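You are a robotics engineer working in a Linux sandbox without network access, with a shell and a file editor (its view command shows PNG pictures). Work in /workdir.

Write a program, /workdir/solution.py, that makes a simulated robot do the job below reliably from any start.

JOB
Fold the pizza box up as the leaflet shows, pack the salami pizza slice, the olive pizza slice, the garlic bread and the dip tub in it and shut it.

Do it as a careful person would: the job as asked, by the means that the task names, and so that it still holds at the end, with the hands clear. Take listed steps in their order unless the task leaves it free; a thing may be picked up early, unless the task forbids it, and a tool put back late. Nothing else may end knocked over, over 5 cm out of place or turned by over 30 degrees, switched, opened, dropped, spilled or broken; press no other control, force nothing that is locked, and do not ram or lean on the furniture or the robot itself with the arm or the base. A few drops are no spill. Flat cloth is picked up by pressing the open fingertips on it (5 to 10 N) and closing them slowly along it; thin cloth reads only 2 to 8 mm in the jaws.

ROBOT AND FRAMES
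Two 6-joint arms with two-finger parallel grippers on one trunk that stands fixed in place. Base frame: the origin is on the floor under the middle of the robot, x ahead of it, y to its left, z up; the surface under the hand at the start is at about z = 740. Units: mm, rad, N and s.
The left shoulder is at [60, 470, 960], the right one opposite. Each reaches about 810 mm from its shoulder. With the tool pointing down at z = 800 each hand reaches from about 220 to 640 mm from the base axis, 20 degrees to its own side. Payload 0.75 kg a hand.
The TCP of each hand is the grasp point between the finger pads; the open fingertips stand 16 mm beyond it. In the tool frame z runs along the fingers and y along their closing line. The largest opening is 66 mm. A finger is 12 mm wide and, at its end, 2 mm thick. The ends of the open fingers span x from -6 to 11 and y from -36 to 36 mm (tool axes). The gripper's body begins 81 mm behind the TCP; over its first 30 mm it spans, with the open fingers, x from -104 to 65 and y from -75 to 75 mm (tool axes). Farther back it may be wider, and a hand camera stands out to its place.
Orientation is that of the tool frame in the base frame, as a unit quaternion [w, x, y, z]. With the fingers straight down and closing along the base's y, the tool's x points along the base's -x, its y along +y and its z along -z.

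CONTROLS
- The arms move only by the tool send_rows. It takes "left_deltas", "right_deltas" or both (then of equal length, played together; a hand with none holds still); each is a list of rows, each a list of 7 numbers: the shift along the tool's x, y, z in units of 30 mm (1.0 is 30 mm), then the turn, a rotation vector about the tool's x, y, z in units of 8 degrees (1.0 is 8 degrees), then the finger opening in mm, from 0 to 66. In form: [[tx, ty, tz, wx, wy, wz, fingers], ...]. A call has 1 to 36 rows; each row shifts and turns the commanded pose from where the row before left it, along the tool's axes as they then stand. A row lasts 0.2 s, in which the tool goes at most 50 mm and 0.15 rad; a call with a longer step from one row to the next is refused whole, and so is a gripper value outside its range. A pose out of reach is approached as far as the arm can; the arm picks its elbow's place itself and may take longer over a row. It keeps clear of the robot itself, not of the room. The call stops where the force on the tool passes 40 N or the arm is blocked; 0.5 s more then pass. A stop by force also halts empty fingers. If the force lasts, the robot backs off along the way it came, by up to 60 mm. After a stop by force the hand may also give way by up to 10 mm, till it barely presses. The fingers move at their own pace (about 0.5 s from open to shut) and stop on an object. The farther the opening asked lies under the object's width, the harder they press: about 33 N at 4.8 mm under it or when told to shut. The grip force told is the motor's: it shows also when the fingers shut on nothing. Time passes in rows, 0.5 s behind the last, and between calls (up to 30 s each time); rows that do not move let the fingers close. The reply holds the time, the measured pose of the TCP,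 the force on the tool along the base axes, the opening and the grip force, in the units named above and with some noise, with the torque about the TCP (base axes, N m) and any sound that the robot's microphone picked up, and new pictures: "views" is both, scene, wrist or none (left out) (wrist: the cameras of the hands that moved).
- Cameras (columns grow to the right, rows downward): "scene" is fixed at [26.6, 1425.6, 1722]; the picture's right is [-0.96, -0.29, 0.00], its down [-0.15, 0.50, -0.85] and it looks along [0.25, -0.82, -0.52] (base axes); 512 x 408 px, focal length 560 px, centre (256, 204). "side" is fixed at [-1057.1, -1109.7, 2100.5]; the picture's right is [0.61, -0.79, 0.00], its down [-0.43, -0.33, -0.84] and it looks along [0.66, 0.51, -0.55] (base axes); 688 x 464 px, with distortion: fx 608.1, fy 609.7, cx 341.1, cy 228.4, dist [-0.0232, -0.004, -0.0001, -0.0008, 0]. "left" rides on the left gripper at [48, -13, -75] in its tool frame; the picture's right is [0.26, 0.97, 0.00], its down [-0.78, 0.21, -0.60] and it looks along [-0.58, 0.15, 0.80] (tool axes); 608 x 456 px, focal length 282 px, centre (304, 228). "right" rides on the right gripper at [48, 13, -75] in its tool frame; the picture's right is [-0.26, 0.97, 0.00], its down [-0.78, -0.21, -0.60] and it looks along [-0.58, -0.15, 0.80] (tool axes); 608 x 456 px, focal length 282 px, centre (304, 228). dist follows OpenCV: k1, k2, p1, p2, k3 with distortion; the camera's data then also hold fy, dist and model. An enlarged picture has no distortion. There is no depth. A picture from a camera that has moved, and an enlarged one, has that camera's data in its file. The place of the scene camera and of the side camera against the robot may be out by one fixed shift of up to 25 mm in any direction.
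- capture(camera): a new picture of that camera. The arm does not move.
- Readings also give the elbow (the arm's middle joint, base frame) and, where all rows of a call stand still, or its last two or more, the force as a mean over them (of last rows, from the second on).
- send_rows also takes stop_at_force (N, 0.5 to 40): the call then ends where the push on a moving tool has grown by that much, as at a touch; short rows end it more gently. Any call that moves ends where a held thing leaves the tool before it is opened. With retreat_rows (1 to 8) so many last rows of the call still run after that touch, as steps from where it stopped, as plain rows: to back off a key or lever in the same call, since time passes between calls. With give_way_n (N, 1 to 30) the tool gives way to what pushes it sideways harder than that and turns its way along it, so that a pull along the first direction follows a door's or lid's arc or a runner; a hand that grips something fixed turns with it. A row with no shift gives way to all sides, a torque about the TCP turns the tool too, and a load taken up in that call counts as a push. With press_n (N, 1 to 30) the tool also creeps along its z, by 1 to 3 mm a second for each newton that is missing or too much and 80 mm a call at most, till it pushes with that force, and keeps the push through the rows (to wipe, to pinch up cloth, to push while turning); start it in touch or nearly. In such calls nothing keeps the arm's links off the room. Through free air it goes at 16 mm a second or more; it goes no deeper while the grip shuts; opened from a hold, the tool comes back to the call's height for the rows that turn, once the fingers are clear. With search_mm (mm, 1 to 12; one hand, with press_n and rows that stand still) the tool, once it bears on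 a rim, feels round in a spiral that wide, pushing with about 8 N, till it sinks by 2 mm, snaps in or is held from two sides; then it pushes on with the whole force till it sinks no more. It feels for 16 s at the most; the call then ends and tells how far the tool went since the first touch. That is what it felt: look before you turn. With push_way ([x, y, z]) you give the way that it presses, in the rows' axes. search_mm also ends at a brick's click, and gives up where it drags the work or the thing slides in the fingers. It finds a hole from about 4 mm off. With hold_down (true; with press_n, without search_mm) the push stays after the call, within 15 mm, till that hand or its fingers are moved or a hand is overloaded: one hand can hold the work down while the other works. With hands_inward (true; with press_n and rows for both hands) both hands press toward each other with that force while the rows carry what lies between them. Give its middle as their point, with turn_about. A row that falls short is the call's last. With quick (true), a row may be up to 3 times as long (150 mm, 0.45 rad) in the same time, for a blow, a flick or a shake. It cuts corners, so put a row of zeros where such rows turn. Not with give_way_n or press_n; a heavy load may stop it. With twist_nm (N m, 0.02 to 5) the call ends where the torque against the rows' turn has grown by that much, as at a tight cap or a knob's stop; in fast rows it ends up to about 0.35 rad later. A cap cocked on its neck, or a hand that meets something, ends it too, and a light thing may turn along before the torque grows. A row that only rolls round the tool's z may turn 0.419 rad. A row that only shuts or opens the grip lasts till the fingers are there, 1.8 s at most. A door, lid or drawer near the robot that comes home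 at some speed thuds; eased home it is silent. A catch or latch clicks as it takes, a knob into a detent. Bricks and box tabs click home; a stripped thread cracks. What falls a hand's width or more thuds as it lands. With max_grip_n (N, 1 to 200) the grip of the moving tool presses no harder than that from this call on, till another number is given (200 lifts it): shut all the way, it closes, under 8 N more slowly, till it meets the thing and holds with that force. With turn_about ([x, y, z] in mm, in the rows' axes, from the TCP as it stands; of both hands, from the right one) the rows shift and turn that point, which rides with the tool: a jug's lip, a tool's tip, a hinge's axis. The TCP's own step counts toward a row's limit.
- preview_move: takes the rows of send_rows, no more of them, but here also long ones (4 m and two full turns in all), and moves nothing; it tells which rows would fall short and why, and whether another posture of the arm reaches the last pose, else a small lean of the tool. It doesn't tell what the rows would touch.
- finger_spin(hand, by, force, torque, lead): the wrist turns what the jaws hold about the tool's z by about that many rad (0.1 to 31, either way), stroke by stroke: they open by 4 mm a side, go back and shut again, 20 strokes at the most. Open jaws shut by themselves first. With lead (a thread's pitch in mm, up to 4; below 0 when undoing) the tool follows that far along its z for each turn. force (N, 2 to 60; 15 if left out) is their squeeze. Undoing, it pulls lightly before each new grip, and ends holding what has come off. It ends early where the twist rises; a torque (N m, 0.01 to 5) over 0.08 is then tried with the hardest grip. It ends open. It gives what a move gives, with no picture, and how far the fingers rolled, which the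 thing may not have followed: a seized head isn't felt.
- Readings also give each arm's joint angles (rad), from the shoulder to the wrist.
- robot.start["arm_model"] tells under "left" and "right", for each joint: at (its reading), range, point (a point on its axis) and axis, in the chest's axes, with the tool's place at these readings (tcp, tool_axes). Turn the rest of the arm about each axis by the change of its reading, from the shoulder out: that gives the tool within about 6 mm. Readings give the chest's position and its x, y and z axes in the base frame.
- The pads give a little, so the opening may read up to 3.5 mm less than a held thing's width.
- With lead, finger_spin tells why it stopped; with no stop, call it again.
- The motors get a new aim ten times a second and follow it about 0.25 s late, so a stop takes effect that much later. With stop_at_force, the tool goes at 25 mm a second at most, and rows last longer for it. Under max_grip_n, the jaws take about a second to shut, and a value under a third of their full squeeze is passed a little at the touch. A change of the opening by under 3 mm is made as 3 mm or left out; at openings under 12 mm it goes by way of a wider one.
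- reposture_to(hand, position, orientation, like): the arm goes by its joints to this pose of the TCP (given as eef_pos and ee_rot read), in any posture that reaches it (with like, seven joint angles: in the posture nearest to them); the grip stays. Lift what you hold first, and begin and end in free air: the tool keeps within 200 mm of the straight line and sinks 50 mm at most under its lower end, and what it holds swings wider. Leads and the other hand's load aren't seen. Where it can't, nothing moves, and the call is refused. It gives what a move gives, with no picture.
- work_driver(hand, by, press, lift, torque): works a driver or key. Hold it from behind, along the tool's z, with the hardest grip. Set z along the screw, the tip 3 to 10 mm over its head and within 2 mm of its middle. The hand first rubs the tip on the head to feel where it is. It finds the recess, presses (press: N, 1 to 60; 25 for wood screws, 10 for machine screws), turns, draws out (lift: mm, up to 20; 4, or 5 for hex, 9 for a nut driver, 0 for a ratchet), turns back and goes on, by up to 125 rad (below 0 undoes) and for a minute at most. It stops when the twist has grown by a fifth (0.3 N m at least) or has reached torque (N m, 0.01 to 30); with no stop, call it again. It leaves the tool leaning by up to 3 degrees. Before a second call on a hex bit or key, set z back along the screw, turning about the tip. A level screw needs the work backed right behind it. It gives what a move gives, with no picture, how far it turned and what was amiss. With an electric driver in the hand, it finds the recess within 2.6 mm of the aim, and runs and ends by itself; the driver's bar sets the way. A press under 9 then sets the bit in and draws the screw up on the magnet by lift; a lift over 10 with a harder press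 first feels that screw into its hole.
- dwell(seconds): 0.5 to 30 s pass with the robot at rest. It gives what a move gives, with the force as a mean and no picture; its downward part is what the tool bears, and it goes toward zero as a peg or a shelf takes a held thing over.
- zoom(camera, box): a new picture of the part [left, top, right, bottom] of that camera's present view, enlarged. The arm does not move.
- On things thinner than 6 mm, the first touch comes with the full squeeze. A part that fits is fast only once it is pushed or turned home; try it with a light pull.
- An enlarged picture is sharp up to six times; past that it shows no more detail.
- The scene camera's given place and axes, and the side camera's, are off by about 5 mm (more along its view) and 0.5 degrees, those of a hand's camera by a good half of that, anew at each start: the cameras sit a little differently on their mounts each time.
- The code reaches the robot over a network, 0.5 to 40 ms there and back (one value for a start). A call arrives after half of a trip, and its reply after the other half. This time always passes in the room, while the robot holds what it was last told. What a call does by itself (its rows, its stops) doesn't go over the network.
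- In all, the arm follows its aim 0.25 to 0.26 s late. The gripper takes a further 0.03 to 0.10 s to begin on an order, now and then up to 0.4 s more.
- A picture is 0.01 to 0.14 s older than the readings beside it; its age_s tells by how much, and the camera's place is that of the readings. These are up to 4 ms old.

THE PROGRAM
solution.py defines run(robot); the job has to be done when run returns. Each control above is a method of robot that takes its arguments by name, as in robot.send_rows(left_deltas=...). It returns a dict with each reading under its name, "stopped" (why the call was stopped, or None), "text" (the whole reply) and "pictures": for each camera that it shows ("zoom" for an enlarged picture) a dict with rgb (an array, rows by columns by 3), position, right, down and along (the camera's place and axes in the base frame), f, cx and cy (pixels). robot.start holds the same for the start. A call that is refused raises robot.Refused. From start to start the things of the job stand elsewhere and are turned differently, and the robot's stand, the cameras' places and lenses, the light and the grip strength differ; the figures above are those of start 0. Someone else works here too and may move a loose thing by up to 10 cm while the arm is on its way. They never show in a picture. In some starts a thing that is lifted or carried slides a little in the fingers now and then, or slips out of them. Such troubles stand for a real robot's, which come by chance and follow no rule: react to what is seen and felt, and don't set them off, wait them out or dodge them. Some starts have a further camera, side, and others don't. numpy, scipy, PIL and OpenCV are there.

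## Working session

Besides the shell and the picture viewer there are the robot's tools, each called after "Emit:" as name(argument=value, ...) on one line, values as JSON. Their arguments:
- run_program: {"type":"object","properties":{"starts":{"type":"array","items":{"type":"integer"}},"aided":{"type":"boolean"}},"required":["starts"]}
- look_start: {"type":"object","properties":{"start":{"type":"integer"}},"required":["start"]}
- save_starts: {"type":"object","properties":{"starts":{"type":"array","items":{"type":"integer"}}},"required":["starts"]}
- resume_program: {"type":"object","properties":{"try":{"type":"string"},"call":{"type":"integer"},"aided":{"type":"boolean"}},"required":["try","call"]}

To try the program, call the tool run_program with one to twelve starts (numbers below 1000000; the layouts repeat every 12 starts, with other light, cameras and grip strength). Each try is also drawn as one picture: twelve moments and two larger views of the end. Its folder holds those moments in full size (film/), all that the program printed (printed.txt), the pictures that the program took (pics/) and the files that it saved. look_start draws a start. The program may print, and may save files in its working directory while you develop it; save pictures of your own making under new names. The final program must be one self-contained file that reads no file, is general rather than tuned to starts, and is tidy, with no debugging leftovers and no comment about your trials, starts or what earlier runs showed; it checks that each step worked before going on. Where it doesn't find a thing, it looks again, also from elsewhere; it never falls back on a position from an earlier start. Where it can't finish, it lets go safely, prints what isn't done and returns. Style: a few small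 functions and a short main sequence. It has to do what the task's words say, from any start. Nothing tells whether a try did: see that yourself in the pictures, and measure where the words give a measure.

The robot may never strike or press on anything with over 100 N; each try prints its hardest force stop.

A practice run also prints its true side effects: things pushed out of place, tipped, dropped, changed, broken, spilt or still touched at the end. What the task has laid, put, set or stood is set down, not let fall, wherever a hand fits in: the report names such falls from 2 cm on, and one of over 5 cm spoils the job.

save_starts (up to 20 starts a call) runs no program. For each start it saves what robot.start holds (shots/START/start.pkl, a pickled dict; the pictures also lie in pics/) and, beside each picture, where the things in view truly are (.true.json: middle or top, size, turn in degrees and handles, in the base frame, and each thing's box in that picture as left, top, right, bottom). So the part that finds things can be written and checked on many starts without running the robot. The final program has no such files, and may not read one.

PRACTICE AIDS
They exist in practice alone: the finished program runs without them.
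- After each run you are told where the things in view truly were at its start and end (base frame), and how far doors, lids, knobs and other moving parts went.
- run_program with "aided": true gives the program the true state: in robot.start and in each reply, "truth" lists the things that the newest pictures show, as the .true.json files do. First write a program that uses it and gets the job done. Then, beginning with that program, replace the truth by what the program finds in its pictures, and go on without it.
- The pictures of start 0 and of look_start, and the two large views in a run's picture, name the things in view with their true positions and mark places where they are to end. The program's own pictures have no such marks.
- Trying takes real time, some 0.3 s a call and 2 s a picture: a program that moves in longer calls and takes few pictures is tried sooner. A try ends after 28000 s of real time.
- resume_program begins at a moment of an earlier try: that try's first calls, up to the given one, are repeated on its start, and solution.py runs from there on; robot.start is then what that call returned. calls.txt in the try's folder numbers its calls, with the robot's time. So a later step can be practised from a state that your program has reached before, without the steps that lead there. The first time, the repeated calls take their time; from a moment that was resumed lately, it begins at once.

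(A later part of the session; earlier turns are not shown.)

Emit:
run_program(starts=[0], aided=true)

```text
start 0: the program ran to its end; ended at 0 s after 8 calls; force stops 0; side effects: none; picture: runs/002_start0/film.png
truly, at the start (base frame, mm): pizza box middle [426.0, -43.0, 741.0], turned -160.0 degrees; salami pizza slice middle [577.0, 375.0, 762.0], turned -150.0 degrees; pizza box inside top [427.0, -45.0, 743.0], turned -160.0 degrees; olive pizza slice middle [501.0, 317.0, 762.0], turned 25.0 degrees; garlic bread middle [415.0, 284.0, 761.0], turned 123.0 degrees; dip tub middle [346.0, 249.0, 763.0], turned 117.0 degrees; pizza board middle [472.0, 312.0, 746.0], turned 117.0 degrees; pizza box inner wall middle [364.0, 126.0, 741.0], turned to 0.0 degrees (shut 90.0, open 0.0); pizza box right front ear middle [269.0, 35.0, 741.0], turned to -0.0 degrees (shut 90.0, open 0.0); pizza box right side middle [313.0, -85.0, 741.0], turned to 0.0 degrees (shut 90.0, open 0.0); pizza box wall top middle [373.0, 100.0, 741.0], turned to 0.0 degrees (shut 90.0, open 0.0); pizza box front wall middle [383.0, 75.0, 741.0], turned to -0.0 degrees (shut 90.0, open 0.0); pizza box left front ear middle [495.0, 118.0, 741.0], turned to -0.0 degrees (shut 90.0, open 0.0); pizza box right back ear middle [357.0, -203.0, 741.0], turned to 0.0 degrees (shut 90.0, open 0.0); pizza box back wall middle [470.0, -162.0, 741.0], turned to -0.0 degrees (shut 90.0, open 0.0); pizza box left side middle [540.0, -2.0, 741.0], turned to 0.0 degrees (shut 90.0, open 0.0)
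truly, at the end (base frame, mm): pizza box middle [426.0, -43.0, 741.0], turned -160.0 degrees; salami pizza slice middle [577.0, 375.0, 762.0], turned -150.0 degrees; pizza box inside top [427.0, -45.0, 743.0], turned -160.0 degrees; olive pizza slice middle [501.0, 317.0, 762.0], turned 25.0 degrees; garlic bread middle [415.0, 284.0, 761.0], turned 123.0 degrees; dip tub middle [346.0, 249.0, 763.0], turned 117.0 degrees; pizza board middle [472.0, 312.0, 746.0], turned 117.0 degrees; pizza box inner wall middle [364.0, 126.0, 741.0], turned to 0.0 degrees (shut 90.0, open 0.0); pizza box right front ear middle [269.0, 35.0, 741.0], turned to -0.0 degrees (shut 90.0, open 0.0); pizza box right side middle [313.0, -85.0, 741.0], turned to 0.0 degrees (shut 90.0, open 0.0); pizza box wall top middle [373.0, 100.0, 741.0], turned to 0.0 degrees (shut 90.0, open 0.0); pizza box front wall middle [383.0, 75.0, 741.0], turned to -0.0 degrees (shut 90.0, open 0.0); pizza box left front ear middle [495.0, 118.0, 741.0], turned to -0.0 degrees (shut 90.0, open 0.0); pizza box right back ear middle [357.0, -203.0, 741.0], turned to 0.0 degrees (shut 90.0, open 0.0); pizza box back wall middle [470.0, -162.0, 741.0], turned to -0.0 degrees (shut 90.0, open 0.0); pizza box left side middle [540.0, -2.0, 741.0], turned to 0.0 degrees (shut 90.0, open 0.0)
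truly, parts that move: pizza box inner wall turns from 90 (shut) to 0 (open) degrees: 0 at the start, 0 to 0 on the way, 0 at the end; pizza box right front ear turns from 90 (shut) to 0 (open) degrees: -0 at the start, -0 to -0 on the way, -0 at the end; pizza box right side turns from 90 (shut) to 0 (open) degrees: 0 at the start, 0 to 0 on the way, 0 at the end; pizza box wall top turns from 90 (shut) to 0 (open) degrees: 0 at the start, 0 to 0 on the way, 0 at the end; pizza box front wall turns from 90 (shut) to 0 (open) degrees: -0 at the start, -0 to -0 on the way, -0 at the end; pizza box left front ear turns from 90 (shut) to 0 (open) degrees: -0 at the start, -0 to -0 on the way, -0 at the end; pizza box right back ear turns from 90 (shut) to 0 (open) degrees: 0 at the start, 0 to 0 on the way, 0 at the end; pizza box back wall turns from 90 (shut) to 0 (open) degrees: -0 at the start, -0 to -0 on the way, -0 at the end
lic bread', 'centre': [415.0, 284.0, 761.0], 'size': [78.0, 46.0, 18.0], 'yaw': 123.0, 'tilt': 0, 'foot_top_z': [752.0, 770.0]}, {'name': 'dip tub', 'centre': [346.0, 249.0, 763.0], 'size': [46.0, 46.0, 22.0], 'yaw': 117.0, 'tilt': 0, 'foot_top_z': [752.0, 773.0]}, {'name': 'pizza board', 'centre': [472.0, 312.0, 746.0], 'size': [125.0, 350.0, 12.0], 'yaw': 117.0, 'tilt': 0, 'foot_top_z': [740.0, 752.0]}, {'name': 'pizza box inner wall', 'centre': [364.0, 126.0, 741.0], 'handles': [[359.0, 140.0, 741.0]], 'moves': 'turns', 'axis': [0.94, 0.35, 0.0], 'pivot': [372.0, 103.0, 741.0], 'now': 0.0, 'shut_open': [90.0, 0.0]}, {'name': 'pizza box right front ear', 'centre': [269.0, 35.0, 741.0], 'handles': [[265.0, 57.0, 741.0]], 'moves': 'turns', 'axis': [0.94, 0.35, 0.0], 'pivot': [279.0, 7.0, 741.0], 'now': -0.0, 'shut_open': [90.0, 0.0]}, {'name':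 'pizza box right side', 'centre': [313.0, -85.0, 741.0], 'moves': 'turns', 'axis': [-0.35, 0.94, 0.0], 'pivot': [336.0, -77.0, 741.0], 'now': 0.0, 'shut_open': [90.0, 0.0]}, {'name': 'pizza box wall top', 'centre': [373.0, 100.0, 741.0], 'moves': 'turns', 'axis': [0.94, 0.35, 0.0], 'pivot': [375.0, 97.0, 741.0], 'now': 0.0, 'shut_open': [90.0, 0.0]}, {'name': 'pizza box front wall', 'centre': [383.0, 75.0, 741.0], 'moves': 'turns', 'axis': [0.94, 0.35, 0.0], 'pivot': [391.0, 52.0, 741.0], 'now': -0.0, 'shut_open': [90.0, 0.0]}, {'name': 'pizza box left front ear', 'centre': [495.0, 118.0, 741.0], 'handles': [[478.0, 136.0, 741.0]], 'moves': 'turns', 'axis': [0.94, 0.35, 0.0], 'pivot': [506.0, 91.0, 741.0], 'now': -0.0, 'shut_open': [90.0, 0.0]}, {'name': 'pizza box right back ear', 'centre': [357.0, -203.0, 741.0], 'handles': [[368.0, -220.0, 741.0]], 'moves': 'turns', 'axis': [-0.94, -0.35, 0.0], 'pivot': [346.0, -177.0, 741.0], 'now': 0.0, 'shut_open': [90.0, 0.0]}, {'name': 'pizza box back wall', 'centre': [470.0, -162.0, 741.0], 'moves': 'turns', 'axis': [-0.94, -0.35, 0.0], 'pivot': [461.0, -139.0, 741.0], 'now': -0.0, 'shut_open': [90.0, 0.0]}, {'name': 'pizza box left side', 'centre': [540.0, -2.0, 741.0], 'moves': 'turns', 'axis': [0.35, -0.94, 0.0], 'pivot': [517.0, -10.0, 741.0], 'now': 0.0, 'shut_open': [90.0, 0.0]}]
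2.34 times; it has an f, cx and cy of its own
{'position': array([ 241.9,    4. , 1117.7]), 'right': array([ 0.2543,  0.967 , -0.0146]), 'down': array([ 0.7807, -0.1964,  0.5934]), 'along': array([ 0.5709, -0.1622, -0.8048]), 'f': 660.0, 'cx': 243.2, 'cy': -77.2, 'age_s': 0.039} (456, 608, 3)
```

```bash
cd /workdir; ls -R runs | head -50; head -c 1200 runs/002_start0/printed.txt; cat runs/002_start0/calls.txt
```

```text
runs:
002_start0

runs/002_start0:
calls.txt
film
film.png
pics
printed.txt
solution.py

runs/002_start0/film:
00_0s.png
01_0s.png
02_0s.png
03_0s.png
04_0s.png
05_0s.png
06_0s.png
07_0s.png
08_0s.png
09_0s.png
10_0s.png
11_0s.png

runs/002_start0/pics:
000_left.json
000_left.png
000_right.json
000_right.png
000_scene.json
000_scene.png
000_side.json
000_side.png
001_zoom.json
001_zoom.png
002_zoom.json
002_zoom.png
003_zoom.json
003_zoom.png
004_zoom.json
004_zoom.png
005_zoom.json
005_zoom.png
006_zoom.json
006_zoom.png
007_zoom.json
007_zoom.png
008_zoom.json
008_zoom.png
/workdir/runs/002_start0 3.13.15 (main, Aug  5 2026, 12:25:43) [GCC 15.3.0] ['Refused', 'start']
dict_keys(['stopped', 'text', 't', 'left_eef_pos', 'left_ee_rot', 'left_contact_force', 'left_torque', 'left_finger_gap', 'left_grip_force', 'left_joint angles', 'left_elbow', 'right_eef_pos', 'right_ee_rot', 'right_contact_force', 'right_torque', 'right_finger_gap', 'right_grip_force', 'right_joint angles', 'right_elbow', 'chest position', 'chest axes', 'truth', 'pictures', 'arm_model'])
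[{'name': 'pizza box', 'centre': [426.0, -43.0, 741.0], 'size': [193.0, 203.0, 3.0], 'yaw': -160.0, 'tilt': 0, 'foot_top_z': [740.0, 743.0]}, {'name': 'salami pizza slice', 'centre': [577.0, 375.0, 762.0], 'size': [77.0, 82.0, 20.0], 'yaw': -150.0, 'tilt': 0, 'foot_top_z': [752.0, 772.0]}, {'name': 'pizza box inside', 'top': [427.0, -45.0, 743.0], 'size': [166.0, 166.0], 'yaw': -160.0}, {'name': 'olive pizza slice', 'centre': [501.0, 317.0, 762.0], 'size': [77.0, 82.0, 20.0], 'yaw': 25.0, 'tilt': 0, 'foot_top_z': [752.0, 772.0]}, {'name': 'garlic bread', 'centre': [415.0, 284.0, 761.0], 'size': [78.0, 46.0, 18.0], 'yaw': 123.0, 'tilt': 0, 'foot_top_z': [752.0, 770.0]}, {'name': 'dip tub', 'centre': [341 0.1 s zoom
2 0.1 s zoom
3 0.2 s zoom
4 0.2 s zoom
5 0.3 s zoom
6 0.4 s zoom
7 0.4 s zoom
8 0.5 s zoom
```

```bash
cd /workdir; python3 -c "
import cv2,numpy as np
ims=[cv2.imread(f'runs/002_start0/pics/00{i}_zoom.png')[::-1,::-1] for i in [5,4,3,2]]
cv2.imwrite('tmp/a.png',np.vstack([np.hstack(ims[:2]),np.hstack(ims[2:])]))
"
```

```text
(no output)
```

View /workdir/tmp/a.png

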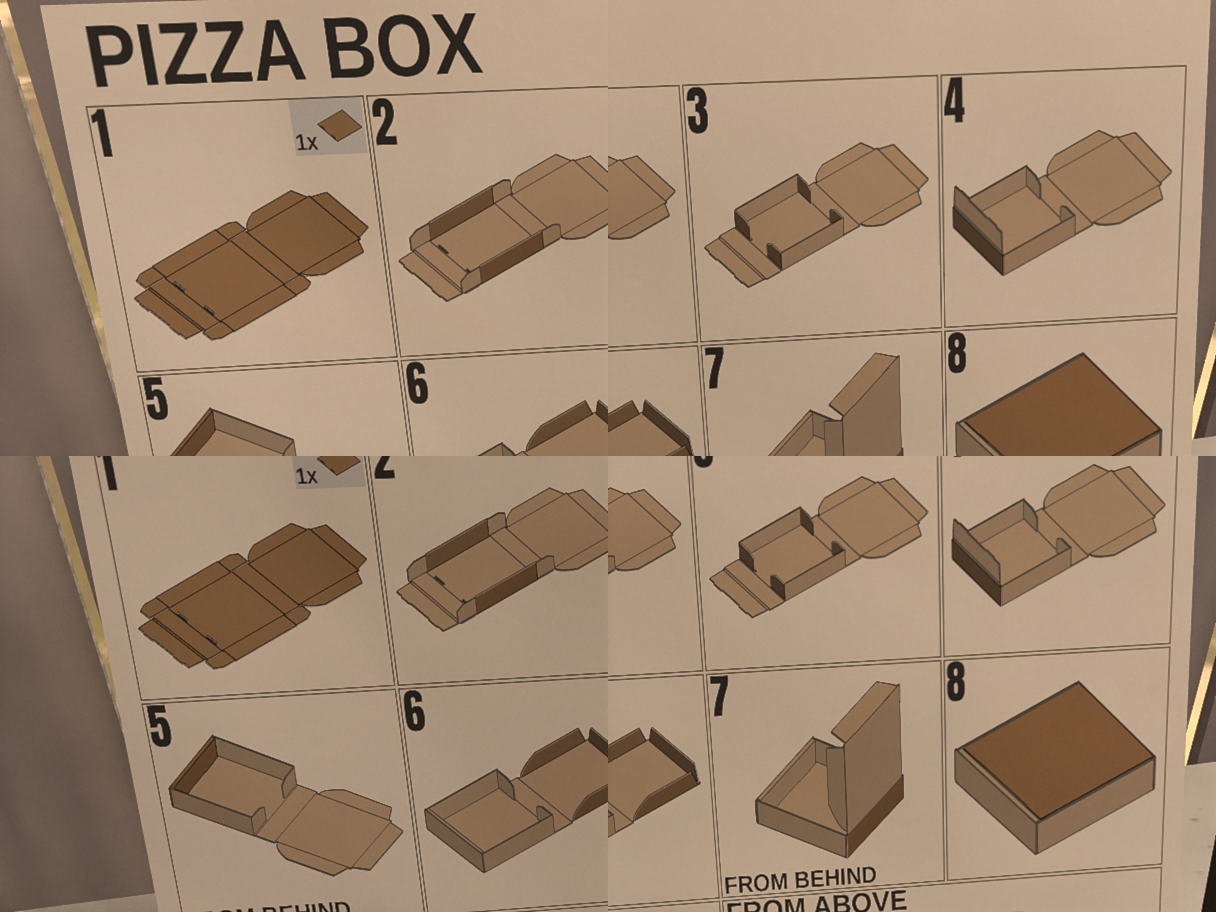

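View /workdir/runs/002_start0/film.png

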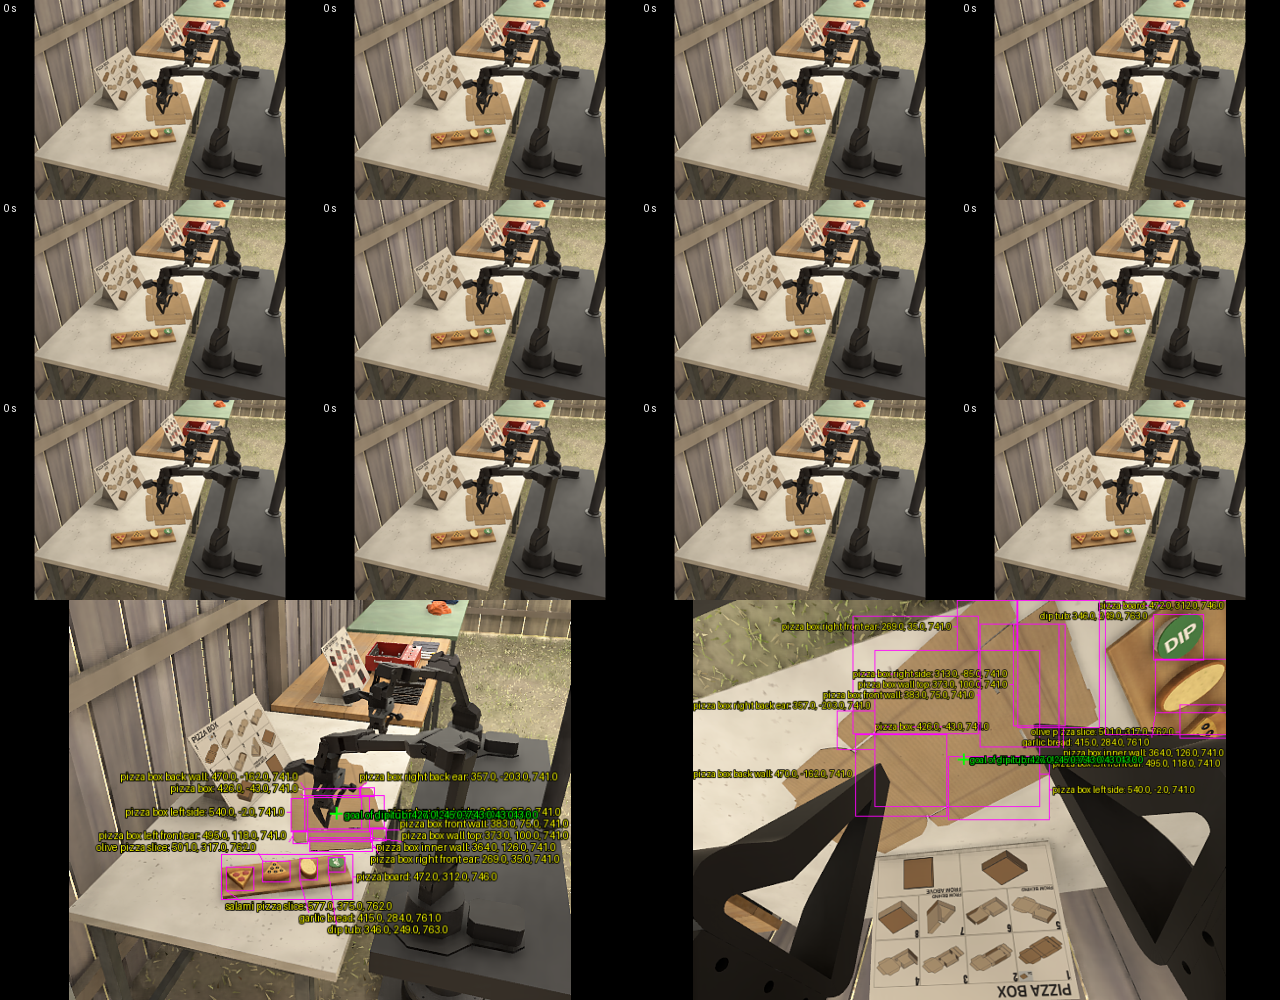

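```bash
cd /workdir; pip list 2>/dev/null | head -40; which gcc g++ cc; python3 -c "
import json,pickle,numpy as np,collections
acc=collections.defaultdict(list)
for i in range(12):
    T={}
    for c in ['scene','left','right','side']:
        L=json.load(open(f'shots/{i}/pics/000_{c}.true.json'))['things']
        print(i,c,len(L),end='; ')
        for t in L: T[t['name']]=t
    print()
    b=T['pizza box'];c=np.array(b['centre'][:2])
    d=np.array(T['pizza box inner wall']['pivot'][:2])-np.array(T['pizza box back wall']['pivot'][:2]) if 'pizza box back wall' in T and 'pizza box inner wall' in T else None
    a=np.radians(b['yaw'])
    if d is not None: a=np.arctan2(-d[1],-d[0])-np.pi/2
    R=np.array([[np.cos(a),np.sin(a)],[-np.sin(a),np.cos(a)]])
    for n,t in T.items():
        if n.startswith('pizza box'):
            for k in ['centre','pivot','top']:
                if k in t: acc[n,k].append(R@(np.array(t[k][:2])-c))
            if 'handles' in t: acc[n,'handle'].append(R@(np.array(t['handles'][0][:2])-c))
for k,v in acc.items(): print(k,len(v),np.round(np.mean(v,0),1),np.round(np.std(v,0),1))
"
```

```text
0 scene 16; 0 left 16; 0 right 16; 0 side 16; 
1 scene 16; 1 left 16; 1 right 16; 1 side 16; 
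2 scene 16; 2 left 16; 2 right 16; 2 side 16; 
3 scene 16; 3 left 16; 3 right 16; 3 side 16; 
4 scene 16; 4 left 16; 4 right 16; 4 side 16; 
5 scene 16; 5 left 16; 5 right 16; 5 side 16; 
6 scene 14; 6 left 14; 6 right 14; 6 side 14; 
7 scene 16; 7 left 16; 7 right 16; 7 side 16; 
8 scene 16; 8 left 16; 8 right 16; 8 side 16; 
9 scene 16; 9 left 16; 9 right 16; 9 side 16; 
10 scene 16; 10 left 16; 10 right 16; 10 side 16; 
11 scene 16; 11 left 16; 11 right 16; 11 side 16; 
('pizza box', 'centre') 12 [0. 0.] [0. 0.]
('pizza box inside', 'top') 12 [-0.2  1.5] [0.5 0.5]
('pizza box inner wall', 'centre') 11 [ 1.0e-01 -1.8e+02] [0.5 0.5]
('pizza box inner wall', 'pivot') 11 [   0.2 -156.4] [0.5 0.3]
('pizza box inner wall', 'handle') 11 [   0.2 -195.7] [0.5 0.5]
('pizza box right front ear', 'centre') 12 [ 120.7 -127.3] [0.4 0.4]
('pizza box right front ear', 'pivot') 12 [121.4 -98.1] [0.4 0.5]
('pizza box right front ear', 'handle') 12 [ 116.4 -149.9] [0.5 0.4]
('pizza box right side', 'centre') 12 [120.6   0.2] [0.5 0.4]
('pizza box right side', 'pivot') 12 [96.4  0. ] [0.5 0.3]
('pizza box wall top', 'centre') 12 [   0.2 -153.2] [0.5 0.4]
('pizza box wall top', 'pivot') 12 [ 1.000e-01 -1.496e+02] [0.5 0.4]
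('pizza box front wall', 'centre') 12 [   0.2 -125.9] [0.5 0.4]
('pizza box front wall', 'pivot') 12 [ 1.000e-01 -1.018e+02] [0.5 0.5]
('pizza box left front ear', 'centre') 9 [-120.2 -127.9] [0.5 0.4]
('pizza box left front ear', 'pivot') 9 [-121.   -98.4] [0.5 0.5]
('pizza box left front ear', 'handle') 9 [-110.5 -150.6] [0.4 0.6]
('pizza box right back ear', 'centre') 11 [120.2 125.4] [0.4 0.5]
('pizza box right back ear', 'pivot') 11 [121.1  98.3] [0.3 0.5]
('pizza box right back ear', 'handle') 11 [115.8 145.8] [0.3 0.4]
('pizza box back wall', 'centre') 11 [-1.000e-01  1.258e+02] [0.3 0.6]
('pizza box back wall', 'pivot') 11 [1.000e-01 1.017e+02] [0.4 0.4]
('pizza box left side', 'centre') 12 [-120.7   -0.2] [0.4 0.6]
('pizza box left side', 'pivot') 12 [-96.6  -0.2] [0.5 0.6]
('pizza box right lid wing', 'centre') 4 [110.9 249.6] [0.6 0.2]
('pizza box right lid wing', 'pivot') 4 [ 91.5 246.3] [0.4 0.3]
('pizza box right lid wing', 'handle') 4 [123.6 260.3] [0.4 0.1]
('pizza box left back ear', 'centre') 3 [-120.7  125. ] [0.3 0.5]
('pizza box left back ear', 'pivot') 3 [-121.6   97.8] [0.5 0.5]
('pizza box left back ear', 'handle') 3 [-111.2  145. ] [0.6 0.5]which: no gcc in (/usr/local/sbin:/usr/local/bin:/usr/sbin:/usr/bin:/sbin:/bin)
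which: no g++ in (/usr/local/sbin:/usr/local/bin:/usr/sbin:/usr/bin:/sbin:/bin)
which: no cc in (/usr/local/sbin:/usr/local/bin:/usr/sbin:/usr/bin:/sbin:/bin)
```

```bash
cd /workdir; python3 -c "
import importlib.metadata as m
print(sorted((d.metadata['Name'],d.version) for d in m.distributions()))"; python3 -c "
import json
for i in range(12):
    L=json.load(open(f'shots/{i}/pics/000_scene.true.json'))['things']
    print(i,[t['name'].replace('pizza box ','') for t in L if 'axis' in t])
    for t in L:
        if 'wing' in t['name'] and i==9: print(t)
"
```

```text
[('PyOpenGL', '3.1.10'), ('absl-py', '2.2.2'), ('etils', '1.12.0'), ('fsspec', '2024.12.0'), ('glfw', '2.10.0'), ('importlib_resources', '6.4.4'), ('mujoco', '3.10.0'), ('numpy', '2.3.5'), ('opencv-python-headless', '4.12.0.88'), ('pillow', '12.3.0'), ('scipy', '1.16.1'), ('typing_extensions', '4.15.0'), ('zipp', '3.21.0')]
0 ['inner wall', 'right front ear', 'right side', 'wall top', 'front wall', 'left front ear', 'right back ear', 'back wall', 'left side']
1 ['right front ear', 'front wall', 'wall top', 'inner wall', 'right side', 'left front ear', 'right back ear', 'left side', 'back wall']
2 ['right side', 'right front ear', 'right back ear', 'front wall', 'wall top', 'inner wall', 'back wall', 'left side', 'left front ear', 'right lid wing']
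3 ['front wall', 'wall top', 'right front ear', 'inner wall', 'right side', 'left front ear', 'left side', 'back wall', 'right back ear']
4 ['right side', 'right front ear', 'right back ear', 'front wall', 'wall top', 'inner wall', 'back wall', 'left side', 'right lid wing']
5 ['right side', 'right front ear', 'right back ear', 'front wall', 'wall top', 'inner wall', 'back wall', 'left side', 'right lid wing']
6 ['inner wall', 'wall top', 'right front ear', 'front wall', 'left front ear', 'right side', 'left side']
7 ['right side', 'back wall', 'left side', 'front wall', 'wall top', 'right back ear', 'left back ear', 'right front ear', 'left front ear']
8 ['right side', 'right front ear', 'front wall', 'wall top', 'right back ear', 'inner wall', 'back wall', 'left side', 'left front ear', 'left back ear']
9 ['right side', 'right front ear', 'front wall', 'wall top', 'inner wall', 'right back ear', 'back wall', 'left side', 'left front ear']
10 ['front wall', 'right side', 'left side', 'wall top', 'back wall', 'right front ear', 'inner wall', 'left front ear', 'right back ear', 'left back ear']
11 ['right side', 'right front ear', 'right back ear', 'front wall', 'wall top', 'inner wall', 'back wall', 'right lid wing', 'left side']
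```

```bash
cd /workdir; mkdir -p dev; cat > dev/base0.py <<'EOF'
import numpy as np, cv2, pickle
from scipy.spatial.transform import Rotation as Rot
np.set_printoptions(precision=1,suppress=True,linewidth=160)
def q2R(q): return Rot.from_quat([q[1],q[2],q[3],q[0]]).as_matrix()
def R2q(R):
    q=Rot.from_matrix(R).as_quat(); return [float(q[3]),float(q[0]),float(q[1]),float(q[2])]
def pose(r,h): return np.array(r[h+'_eef_pos'],float), q2R(r[h+'_ee_rot'])
def rot(ax,deg):
    ax=np.array(ax,float); return Rot.from_rotvec(ax/np.linalg.norm(ax)*np.radians(deg)).as_matrix()
DOWN=np.diag([-1.,1,-1])
def rows_between(p0,R0,p1,R1,g,step=40,astep=0.12,n=None):
    rv=Rot.from_matrix(R0.T@R1).as_rotvec()
    n=n or max(1,int(np.ceil(max(np.linalg.norm(p1-p0)/step,np.linalg.norm(rv)/astep))))
    rows=[];R=R0
    for i in range(n):
        rows.append([*(R.T@(p1-p0)/n/30),*(rv/n/np.radians(8)),g])
        R=R@Rot.from_rotvec(rv/n).as_matrix()
    return [[float(x) for x in r] for r in rows]
EOF
cat > solution.py <<'EOF'
import sys; sys.path.insert(0,'/workdir/dev')
from base0 import *
def run(robot):
    r=robot.start
    cmd={h:pose(r,h) for h in ('left','right')}
    def go(h,p,R,g=66,**k):
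        p=np.array(p,float)
        rows=rows_between(*cmd[h],p,R,g)
        r=robot.send_rows(**{h+'_deltas':rows},**k)
        cmd[h]=(p,R)
        pm,Rm=pose(r,h)
        print(h,'t',r['t'],'n',len(rows),'cmd',p,'err',pm-p,'rot',np.degrees(Rot.from_matrix(Rm@R.T).as_rotvec()),'F',r[h+'_contact_force'],r['stopped'])
        return r
    r=go('right',[400,-100,1050],DOWN); print(r['text']); print(r.keys())
    for i in range(3): r=go('right',[400,-100,1050],DOWN)
    r=go('right',[400,-100,1000],DOWN)
    r=go('right',[400,-100,1050],DOWN)
    r=go('right',[402,-100,1050],DOWN)
    r=go('right',[404,-100,1050],DOWN)
    r=go('right',[406,-100,1050],DOWN)
    r=go('right',[408,-100,1050],DOWN)
    r=go('right',[410,-100,1050],DOWN)
    r=go('right',[420,-100,1050],DOWN)
    r=go('right',[400,-100,1050],DOWN)
    r=robot.dwell(seconds=2); print(r['text'])
    r=go('right',[400,-150,1050],DOWN@rot([0,1,0],30),g=0,views='both')
    print([t['name'] for t in r['truth']])
    r=go('right',[400,-300,1000],DOWN@rot([0,1,0],30),g=0,views='both')
    print([t for t in r['truth'] if 'lid' in t['name']])
    r=go('right',[500,-300,900],DOWN@rot([0,1,0],30),g=0,views='wrist')
    print([t for t in r['truth'] if 'lid' in t['name']])
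    r=robot.preview_move(right_deltas=[[0,0,2,0,0,0,0],[10,0,0,0,0,0,0],[-30,0,0,0,0,0,0]]); print(r)
EOF
```

```text
(no output)
```

Emit:
run_program(starts=[1], aided=true)

```text
start 1: the program ran to its end; ended at 18 s after 18 calls; force stops 1, the hardest at 40 N; side effects: none; picture: runs/003_start1/film.png
truly, at the start (base frame, mm): pizza box middle [384.0, -146.0, 741.0], turned 176.0 degrees; salami pizza slice middle [345.0, 281.0, 762.0], turned -5.0 degrees; pizza box inside top [384.0, -147.0, 743.0], turned 176.0 degrees; olive pizza slice middle [440.0, 286.0, 762.0], turned 170.0 degrees; garlic bread middle [530.0, 265.0, 761.0], turned -92.0 degrees; dip tub middle [607.0, 254.0, 763.0], turned -98.0 degrees; pizza box right front ear middle [272.0, -11.0, 741.0], turned to -0.0 degrees (shut 90.0, open 0.0); pizza box front wall middle [392.0, -20.0, 741.0], turned to -0.0 degrees (shut 90.0, open 0.0); pizza board middle [467.0, 273.0, 746.0], turned -98.0 degrees; pizza box wall top middle [394.0, 7.0, 741.0], turned to 0.0 degrees (shut 90.0, open 0.0); pizza box inner wall middle [396.0, 34.0, 741.0], turned to 0.0 degrees (shut 90.0, open 0.0); pizza box right side middle [264.0, -138.0, 741.0], turned to 0.0 degrees (shut 90.0, open 0.0); pizza box left front ear middle [513.0, -26.0, 741.0], turned to -0.0 degrees (shut 90.0, open 0.0); pizza box right back ear middle [256.0, -263.0, 741.0], turned to 0.0 degrees (shut 90.0, open 0.0); pizza box left side middle [504.0, -154.0, 741.0], turned to 0.0 degrees (shut 90.0, open 0.0); pizza box back wall middle [376.0, -271.0, 741.0], turned to -0.0 degrees (shut 90.0, open 0.0)
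truly, at the end (base frame, mm): pizza box middle [384.0, -146.0, 741.0], turned 176.0 degrees; salami pizza slice middle [345.0, 281.0, 762.0], turned -5.0 degrees; pizza box inside top [384.0, -147.0, 743.0], turned 176.0 degrees; olive pizza slice middle [440.0, 286.0, 762.0], turned 170.0 degrees; garlic bread middle [530.0, 265.0, 761.0], turned -92.0 degrees; dip tub middle [607.0, 254.0, 763.0], turned -98.0 degrees; pizza box left back ear middle [496.0, -278.0, 741.0], turned to 0.0 degrees (shut 90.0, open 0.0); leaflet middle [702.0, -247.0, 873.0], turned -101.0 degrees; pizza box left lid wing middle [479.0, -402.0, 741.0], turned to 0.0 degrees (shut 90.0, open 0.0); pizza box left side middle [504.0, -154.0, 741.0], turned to 0.0 degrees (shut 90.0, open 0.0); pizza box back wall middle [376.0, -271.0, 741.0], turned to -0.0 degrees (shut 90.0, open 0.0); pizza box lid middle [368.0, -391.0, 741.0], turned to 0.0 degrees (shut 90.0, open 0.0); pizza board middle [467.0, 273.0, 746.0], turned -98.0 degrees; pizza box left front ear middle [513.0, -26.0, 741.0], turned to -0.0 degrees (shut 90.0, open 0.0); pizza box right back ear middle [256.0, -263.0, 741.0], turned to 0.0 degrees (shut 90.0, open 0.0); pizza box lid flap middle [361.0, -507.0, 741.0], turned to 0.0 degrees (shut 90.0, open 0.0)
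truly, parts that move: pizza box right front ear turns from 90 (shut) to 0 (open) degrees: -0 at the start, -0 to -0 on the way, -0 at the end; pizza box front wall turns from 90 (shut) to 0 (open) degrees: -0 at the start, -0 to -0 on the way, -0 at the end; pizza box wall top turns from 90 (shut) to 0 (open) degrees: 0 at the start, 0 to 0 on the way, 0 at the end; pizza box inner wall turns from 90 (shut) to 0 (open) degrees: 0 at the start, 0 to 0 on the way, 0 at the end; pizza box right side turns from 90 (shut) to 0 (open) degrees: 0 at the start, 0 to 0 on the way, 0 at the end; pizza box left front ear turns from 90 (shut) to 0 (open) degrees: -0 at the start, -0 to -0 on the way, -0 at the end; pizza box right back ear turns from 90 (shut) to 0 (open) degrees: 0 at the start, 0 to 0 on the way, 0 at the end; pizza box left side turns from 90 (shut) to 0 (open) degrees: 0 at the start, 0 to 0 on the way, 0 at the end
0, 772.0]}, {'name': 'pizza box inside', 'top': [384.0, -147.0, 743.0], 'size': [166.0, 166.0], 'yaw': 176.0}, {'name': 'olive pizza slice', 'centre': [440.0, 286.0, 762.0], 'size': [77.0, 82.0, 20.0], 'yaw': 170.0, 'tilt': 0, 'foot_top_z': [752.0, 772.0]}, {'name': 'garlic bread', 'centre': [530.0, 265.0, 761.0], 'size': [78.0, 46.0, 18.0], 'yaw': -92.0, 'tilt': 0, 'foot_top_z': [752.0, 770.0]}, {'name': 'dip tub', 'centre': [607.0, 254.0, 763.0], 'size': [46.0, 46.0, 22.0], 'yaw': -98.0, 'tilt': 0, 'foot_top_z': [752.0, 773.0]}, {'name': 'pizza box left back ear', 'centre': [496.0, -278.0, 741.0], 'handles': [[485.0, -298.0, 741.0]], 'moves': 'turns', 'axis': [-1.0, 0.06, 0.0], 'pivot': [499.0, -252.0, 741.0], 'now': 0.0, 'shut_open': [90.0, 0.0]}, {'name': 'leaflet', 'centre': [702.0, -247.0, 873.0], 'size': [420.0, 193.0, 265.0], 'yaw': -101.0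, 'tilt': 0, 'foot_top_z': [740.0, 1005.0]}, {'name': 'pizza box left lid wing', 'centre': [479.0, -402.0, 741.0], 'handles': [[491.0, -414.0, 741.0]], 'moves': 'turns', 'axis': [-0.06, -1.0, 0.0], 'pivot': [460.0, -398.0, 741.0], 'now': 0.0, 'shut_open': [90.0, 0.0]}, {'name': 'pizza box left side', 'centre': [504.0, -154.0, 741.0], 'moves': 'turns', 'axis': [-0.06, -1.0, 0.0], 'pivot': [480.0, -152.0, 741.0], 'now': 0.0, 'shut_open': [90.0, 0.0]}, {'name': 'pizza box back wall', 'centre': [376.0, -271.0, 741.0], 'moves': 'turns', 'axis': [-1.0, 0.06, 0.0], 'pivot': [377.0, -247.0, 741.0], 'now': -0.0, 'shut_open': [90.0, 0.0]}, {'name': 'pizza box lid', 'centre': [368.0, -391.0, 741.0], 'moves': 'turns', 'axis': [-1.0, 0.06, 0.0], 'pivot': [374.0, -295.0, 741.0], 'now': 0.0, 'shut_open': [90.0, 0.0]}, {'name': 'pizza board', 'centre': [467.0, 273.0, 746.0], 'size': [125.0, 350.0, 12.0], 'yaw': -98.0, 'tilt': 0, 'foot_top_z': [740.0, 752.0]}, {'name': 'pizza box left front ear', 'centre': [513.0, -26.0, 741.0], 'handles': [[504.0, -3.0, 741.0]], 'moves': 'turns', 'axis': [1.0, -0.06, 0.0], 'pivot': [511.0, -56.0, 741.0], 'now': -0.0, 'shut_open': [90.0, 0.0]}, {'name': 'pizza box right back ear', 'centre': [256.0, -263.0, 741.0], 'handles': [[259.0, -284.0, 741.0]], 'moves': 'turns', 'axis': [-1.0, 0.06, 0.0], 'pivot': [257.0, -236.0, 741.0], 'now': 0.0, 'shut_open': [90.0, 0.0]}, {'name': 'pizza box lid flap', 'centre': [361.0, -507.0, 741.0], 'handles': [[360.0, -520.0, 741.0]], 'moves': 'turns', 'axis': [-1.0, 0.06, 0.0], 'pivot': [362.0, -488.0, 741.0], 'now': 0.0, 'shut_open': [90.0, 0.0]}], 'pictures': {}}
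```

```bash
cd /workdir; cat runs/003*/printed.txt | cut -c1-1500; ls runs/003*/pics
```

```text
right t 1.5 n 4 cmd [ 400. -100. 1050.] err [-0.1  0.2 -6.9] rot [-0.1  0.7 -0.2] F [-6.2, -6.7, -7.8] None
t: 1.5
left_eef_pos: [427.7, 300.8, 1001.3]
left_ee_rot: [-0.005, 0.001, 1.0, 0.003]
left_contact_force: [-2.5, -0.4, -1.2]
left_torque: [-0.03, -0.13, 0.01]
left_finger_gap: 65.9
left_grip_force: 0.1
left_joint angles: [0.431, 0.175, 0.0, 1.545, 0.0, 1.436, 0.429]
left_elbow: [160.0, 424.1, 1245.2]
right_eef_pos: [399.9, -99.8, 1043.1]
right_ee_rot: [-0.006, 0.002, 1.0, -0.001]
right_contact_force: [-6.2, -6.7, -7.8]
right_torque: [0.27, -0.33, -0.05]
right_finger_gap: 65.9
right_grip_force: 0.0
right_joint angles: [0.824, 0.564, 0.0, 0.801, 0.009, 1.787, 0.829]
right_elbow: [203.0, -315.0, 1182.0]
right joints allow a turn about the tool's z of: [2.094, -3.84]
chest position: [0.1, -0.1, 960.0]
chest axes: [[1.0, 0.0, 0.0], [0.0, 1.0, 0.0], [0.0, 0.0, 1.0]]
dict_keys(['stopped', 'text', 't', 'left_eef_pos', 'left_ee_rot', 'left_contact_force', 'left_torque', 'left_finger_gap', 'left_grip_force', 'left_joint angles', 'left_elbow', 'right_eef_pos', 'right_ee_rot', 'right_contact_force', 'right_torque', 'right_finger_gap', 'right_grip_force', 'right_joint angles', 'right_elbow', "right joints allow a turn about the tool's z of", 'chest position', 'chest axes', 'truth', 'pictures'])
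right t 2.2 n 1 cmd [ 400. -100. 1050.] err [-0.1  0.2 -6.7] rot [-0.1  0.7 -0.2] F [0.6, 0.6, -3.5] None
right t 2.9 n 1 cmd [ 400. -100. 1050.] err [ 0.   0.2 -6.6] rot [-0.1  0.7 -0.2] F [-0.7, -0.3, -2.7] None
right t 3.7 n 1 cmd [ 400. -100. 1050.] err [ 0.   0.1 -6.4] rot [-0.1  0.7 -0.2] F [0.5, -0.7, -3.0] None
right t 4.6 n 2 cmd [ 400. -100. 1000.] err [  0.1   0.3 -12.8] rot [-0.9  1.5 -0.3] F [17.3, 16.9, 4.7] None
right t 5.5 n 2 cmd [ 400. -100. 1050.] err [-1.1 -1.1  2. ] rot [ 0.7  0.  -0.2] F [-13.3, -14.1, -8.2] None
right t 6.2 n 1 cmd [ 402. -100. 1050.] err [-2.3 -0.7  4.4] rot [ 0.8 -0.1 -0.1] F [-15.7, -14.6, -9.6] None
right t 6.9 n 1 cmd [ 404. -100. 1050.] err [-2.5 -1.2  4.2] rot [ 0.7 -0.1 -0.1] F [-15.5, -16.3, -10.0] None
right t 7.7 n 1 cmd [ 406. -100. 1050.] err [-2.4 -0.9  4.5] rot [ 0.7 -0.1 -0.1] F [-13.3, -13.5, -7.5] None
right t 8.4 n 1 cmd [ 408. -100. 1050.] err [-2.1 -1.   5. ] rot [ 0.8 -0.1 -0.1] F [-16.7, -16.5, -11.2] None
right t 9.1 n 1 cmd [ 410. -100. 1050.] err [-2.4 -0.3  5.3] rot [ 0.7 -0.1  0. ] F [-15.9, -15.8, -10.0] None
right t 9.8 n 1 cmd [ 420. -100. 1050.] err [-1.9 -0.6  4.9] rot [ 0.7 -0.1 -0.1] F [-15.9, -16.8, -10.5] None
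right t 10.6 n 1 cmd [ 400. -100. 1050.] err [  2.8   0.6 -12.8] rot [-0.8  1.4  0. ] F [17.9, 18.6, 7.7] None
t: 13.1
left_eef_pos: [427.9, 300.9, 1001.6]
left_ee_rot: [-0.005, 0.0, 1.0, 0.003]
left_contact_force: [0.0, 0.4, -0.2]
left_mean force: [-0.88, 0.05, -0.58]
left_torque: [0.0, -0.1, 0.02]
left_finger_gap: 65.9
left_grip_force: 0.0
left_joint angles: [0.431, 0.175, 0.0, 1.543, 0.0, 1.436, 0.429]
left_elbow: [160.0, 424.1, 1245.2]
right_eef_pos: [402.1, -99.7, 1037.3]
right_ee_rot: [-0.012, 0.0, 1.0, -0.007]
right_contact_force: [16.8, 17.9, 7.4]
right_mean force: [18.24, 18.65, 8.01]
right_torque: [-0.21, 0.32, 0.07]
right_finger_gap: 65.9
right_grip_force: 0.0
right_joint angles: [0.822, 0.586, 0.0, 0.784, 0.009, 1.799, 0.824]
right_elbow: [207.0, -312.1, 1177.0]
chest position: [0.1, -0.1, 960.0]
chest axes: [[1.0, 0.0, 0.0], [0.0, 1.0, 0.0], [0.0, 0.0, 1.0]]
right t 15.2 n 5 cmd [ 400. -150. 1050.] err [ 3.7 14.4 -1.9] rot [ 2.3 -7.5 -0.8] F [14.8, 11.8, 8.1] stopped in row 5 (right hand): the force on the tool passed its limit at 40 N (the readings are from after the stop); the commanded pose is now the measured one
['pizza box', 'salami pizza slice', 'pizza box inside', 'olive pizza slice', 'garlic bread', 'dip tub', 'pizza board', 'pizza box left side', 'pizza box front wall', 'pizza box back wall', 'pizza box right side', 'pizza box wall top', 'pizza box left front ear', 'pizza box left back ear', 'pizza box inner wall', 'pizza box right front ear']
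right t 16.5 n 4 cmd [ 400. -300. 1000.] err [  9.5  19.3 -11.4] rot [ 2.5 -6.7 -0.9] F [16.0, 7.6, 2.1] None
[{'name': 'pizza box lid', 'centre': [368.0, -391.0, 741.0], 'moves': 'turns', 'axis': [-1.0, 0.06, 0.0], 'pivot': [374.0, -295.0, 741.0], 'now': 0.0, 'shut_open': [90.0, 0.0]}, {'name': 'pizza box left lid wing', 'centre': [479.0, -402.0, 741.0], 'handles': [[491.0, -414.0, 741.0]], 'moves': 'turns', 'axis': [-0.06, -1.0, 0.0], 'pivot': [460.0, -398.0, 741.0], 'now': 0.0, 'shut_open': [90.0, 0.0]}, {'name': 'pizza box right lid wing', 'centre': [257.0, -388.0, 741.0], 'handles': [[243.0, -398.0, 741.0]], 'moves': 'turns', 'axis': [0.06, 1.0, 0.0], 'pivot': [276.0, -386.0, 741.0], 'now': 0.0, 'shut_open': [90.0, 0.0]}]
right t 17.9 n 4 cmd [ 500. -300.  900.] err [19.7 20.9 16.2] rot [ 3.3 -8.3 -1.1] F [-22.2, -6.2, -3.7] None
[{'name': 'pizza box left lid wing', 'centre': [479.0, -402.0, 741.0], 'handles': [[491.0, -414.0, 741.0]], 'moves': 'turns', 'axis': [-0.06, -1.0, 0.0], 'pivot': [460.0, -398.0, 741.0], 'now': 0.0, 'shut_open': [90.0, 0.0]}, {'name': 'pizza box lid', 'centre': [368.0, -391.0, 741.0], 'moves': 'turns', 'axis': [-1.0, 0.06, 0.0], 'pivot': [374.0, -295.0, 741.0], 'now': 0.0, 'shut_open': [90.0, 0.0]}, {'name': 'pizza box lid flap', 'centre': [361.0, -507.0, 741.0], 'handles': [[360.0, -520.0, 741.0]], 'moves': 'turns', 'axis': [-1.0, 0.06, 0.0], 'pivot': [362.0, -488.0, 741.0], 'now': 0.0, 'shut_open': [90.0, 0.0]}]
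{'stopped': None, 'text': 'right hand would fall short: row 3 (row 3: joint 2 at its end (1 is at the shoulder); short by 536.0 mm and 0.0 rad; no clear posture reaches the last pose from here)', 'right hand would fall short': 'row 3 (row 3: joint 2 at its end (1 is at the shoulder); short by 536.0 mm and 0.0 rad; no clear posture reaches the last pose from here)', 'truth': [{'name': 'pizza box', 'centre': [384.0, -146.0, 741.0], 'size': [193.0, 203.0, 3.0], 'yaw': 176.0, 'tilt': 0, 'foot_top_z': [740.0, 743.0]}, {'name': 'salami pizza slice', 'centre': [345.0, 281.0, 762.0], 'size': [77.0, 82.0, 20.0], 'yaw': -5.0, 'tilt': 0, 'foot_top_z': [752.0, 772.0]}, {'name': 'pizza box inside', 'top': [384.0, -147.0, 743.0], 'size': [166.0, 166.0], 'yaw': 176.0}, {'name': 'olive pizza slice', 'centre': [440.0, 286.0, 762.0], 'size': [77.0, 82.0, 20.0], 'yaw': 170.0, 'tilt': 0, 'foot_top_z': [752.0, 772.0]}, {'name': 'garlic bread', 'centre': [530.0, 265.0, 761.0], 'size': [78.0, 46.0, 18.0], 'yaw': -92.0, 'tilt': 0, 'foot_top_z': [752.0, 770.0]}, {'name': 'dip tub', 'centre': [607.0, 254.0, 763.0], 'size': [46.0, 46.0, 22.0], 'yaw': -98.0, 'tilt': 0, 'foot_top_z': [752.0, 773.0]}, {'name': 'pizza box left back ear', 'centre': [496.0, -278.0, 741.0], 'handles': [[485.0, -298.0, 741.0]], 'moves': 'turns', 'axis': [-1.0, 0.06, 0.0], 'pivot': [499.0, -252.0, 741.0], 'now': 0.0, 'shut_open': [90.0, 0.0]}, {'name': 'leaflet', 'centre': [702.0, -247.0, 873.0], 'size': [420.0, 193.0, 265.0], 
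000_left.json
000_left.png
000_right.json
000_right.png
000_scene.json
000_scene.png
000_side.json
000_side.png
017_right.json
017_right.png
017_scene.json
017_scene.png
018_right.json
018_right.png
018_scene.json
018_scene.png
019_right.json
019_right.png
```

```bash
cd /workdir; python3 -c "
import cv2,numpy as np
d='runs/003_start1/pics/'
ims=[cv2.resize(cv2.imread(d+n+'.png'),(608,456)) for n in ['017_right','018_right','019_right','018_scene']]
cv2.imwrite('tmp/a.png',np.vstack([np.hstack(ims[:2]),np.hstack(ims[2:])]))
"
```

```text
(no output)
```

View /workdir/tmp/a.png

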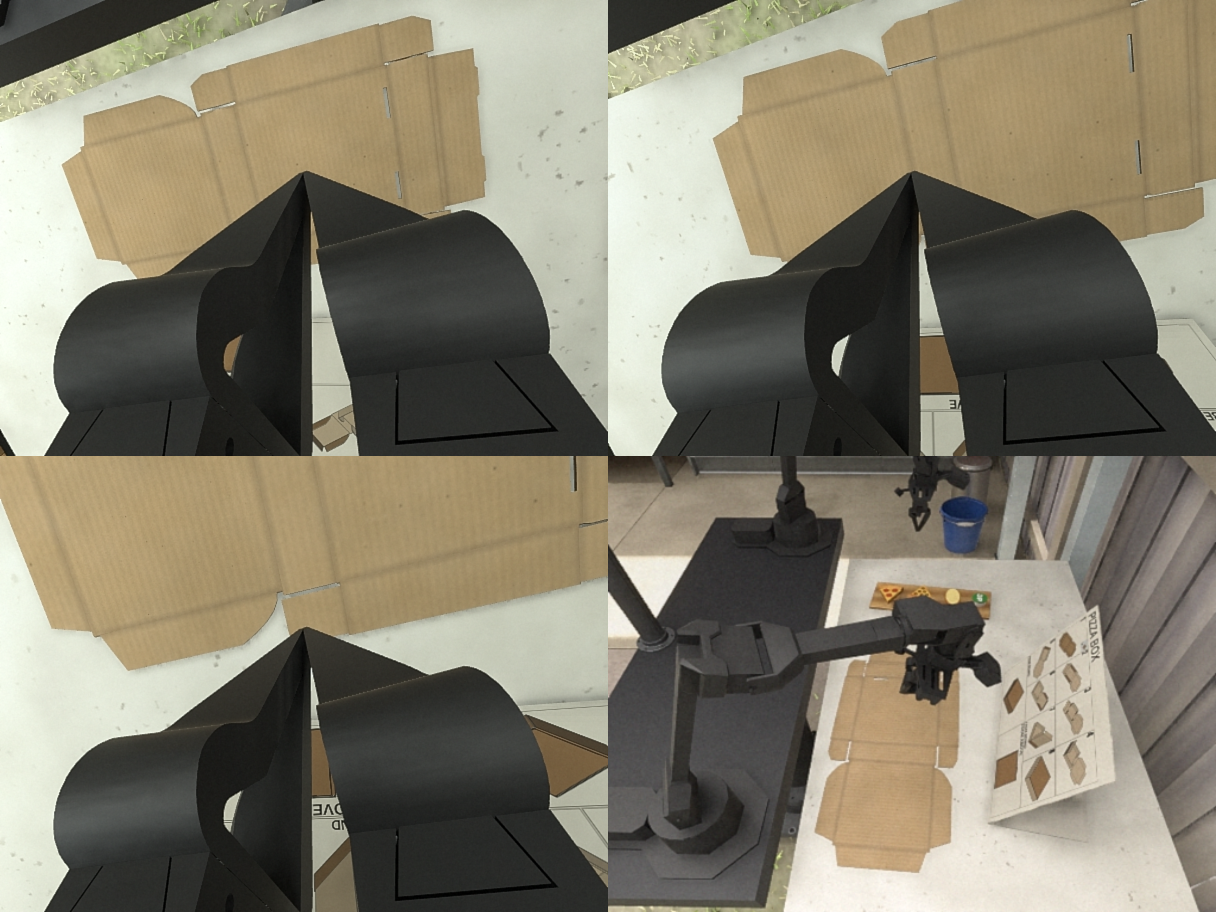

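```bash
cd /workdir; cat > solution.py <<'EOF'
import sys,time; sys.path.insert(0,'/workdir/dev')
from base0 import *
def run(robot):
    r=robot.start
    cmd={h:pose(r,h) for h in ('left','right')}
    def go(h,p,R,g=66,**k):
        p=np.array(p,float)
        for _ in range(3):
            rows=rows_between(*cmd[h],p,R,g,step=25)
            r=robot.send_rows(**{h+'_deltas':rows},**k)
            cmd[h]=(p,R)
            pm,Rm=pose(r,h)
            print(h,'t',r['t'],'n',len(rows),'cmd',p,'err',pm-p,'rot',np.degrees(Rot.from_matrix(Rm@R.T).as_rotvec()),'F',r[h+'_contact_force'],r['stopped'])
            if not r['stopped']: break
            cmd[h]=(pm,Rm)
        return r
    def zoom_at(cam,pic,P,half):
        d=np.array(P)-pic['position']; z=d@pic['along']
        u=pic['cx']+pic['f']*(d@pic['right'])/z; v=pic['cy']+pic['f']*(d@pic['down'])/z
        h=half*pic['f']/z
        H,W=pic['rgb'].shape[:2]
        return robot.zoom(camera=cam,box=[int(max(0,u-h)),int(max(0,v-h*.8)),int(min(W,u+h)),int(min(H,v+h*.8))])
    sc=r['pictures']['scene']
    t0=time.time()
    zoom_at('scene',sc,[384,-60,741],210)
    zoom_at('scene',sc,[384,-380,741],210)
    print('wall',time.time()-t0)
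    # fingers seen from the scene camera
    ax=np.array(sc['along'])
    for ang in (0,90):
        for g in (66,0):
            R=rot([1,0,0],50)@rot([0,0,1],ang)@DOWN
            r=go('right',[430,-330,1100],R,g)
            r=go('right',[430,-330,1100],R,g)
            p,Rm=pose(r,'right')
            zoom_at('scene',sc,p-Rm[:,2]*70,130)
EOF
```

```text
(no output)
```

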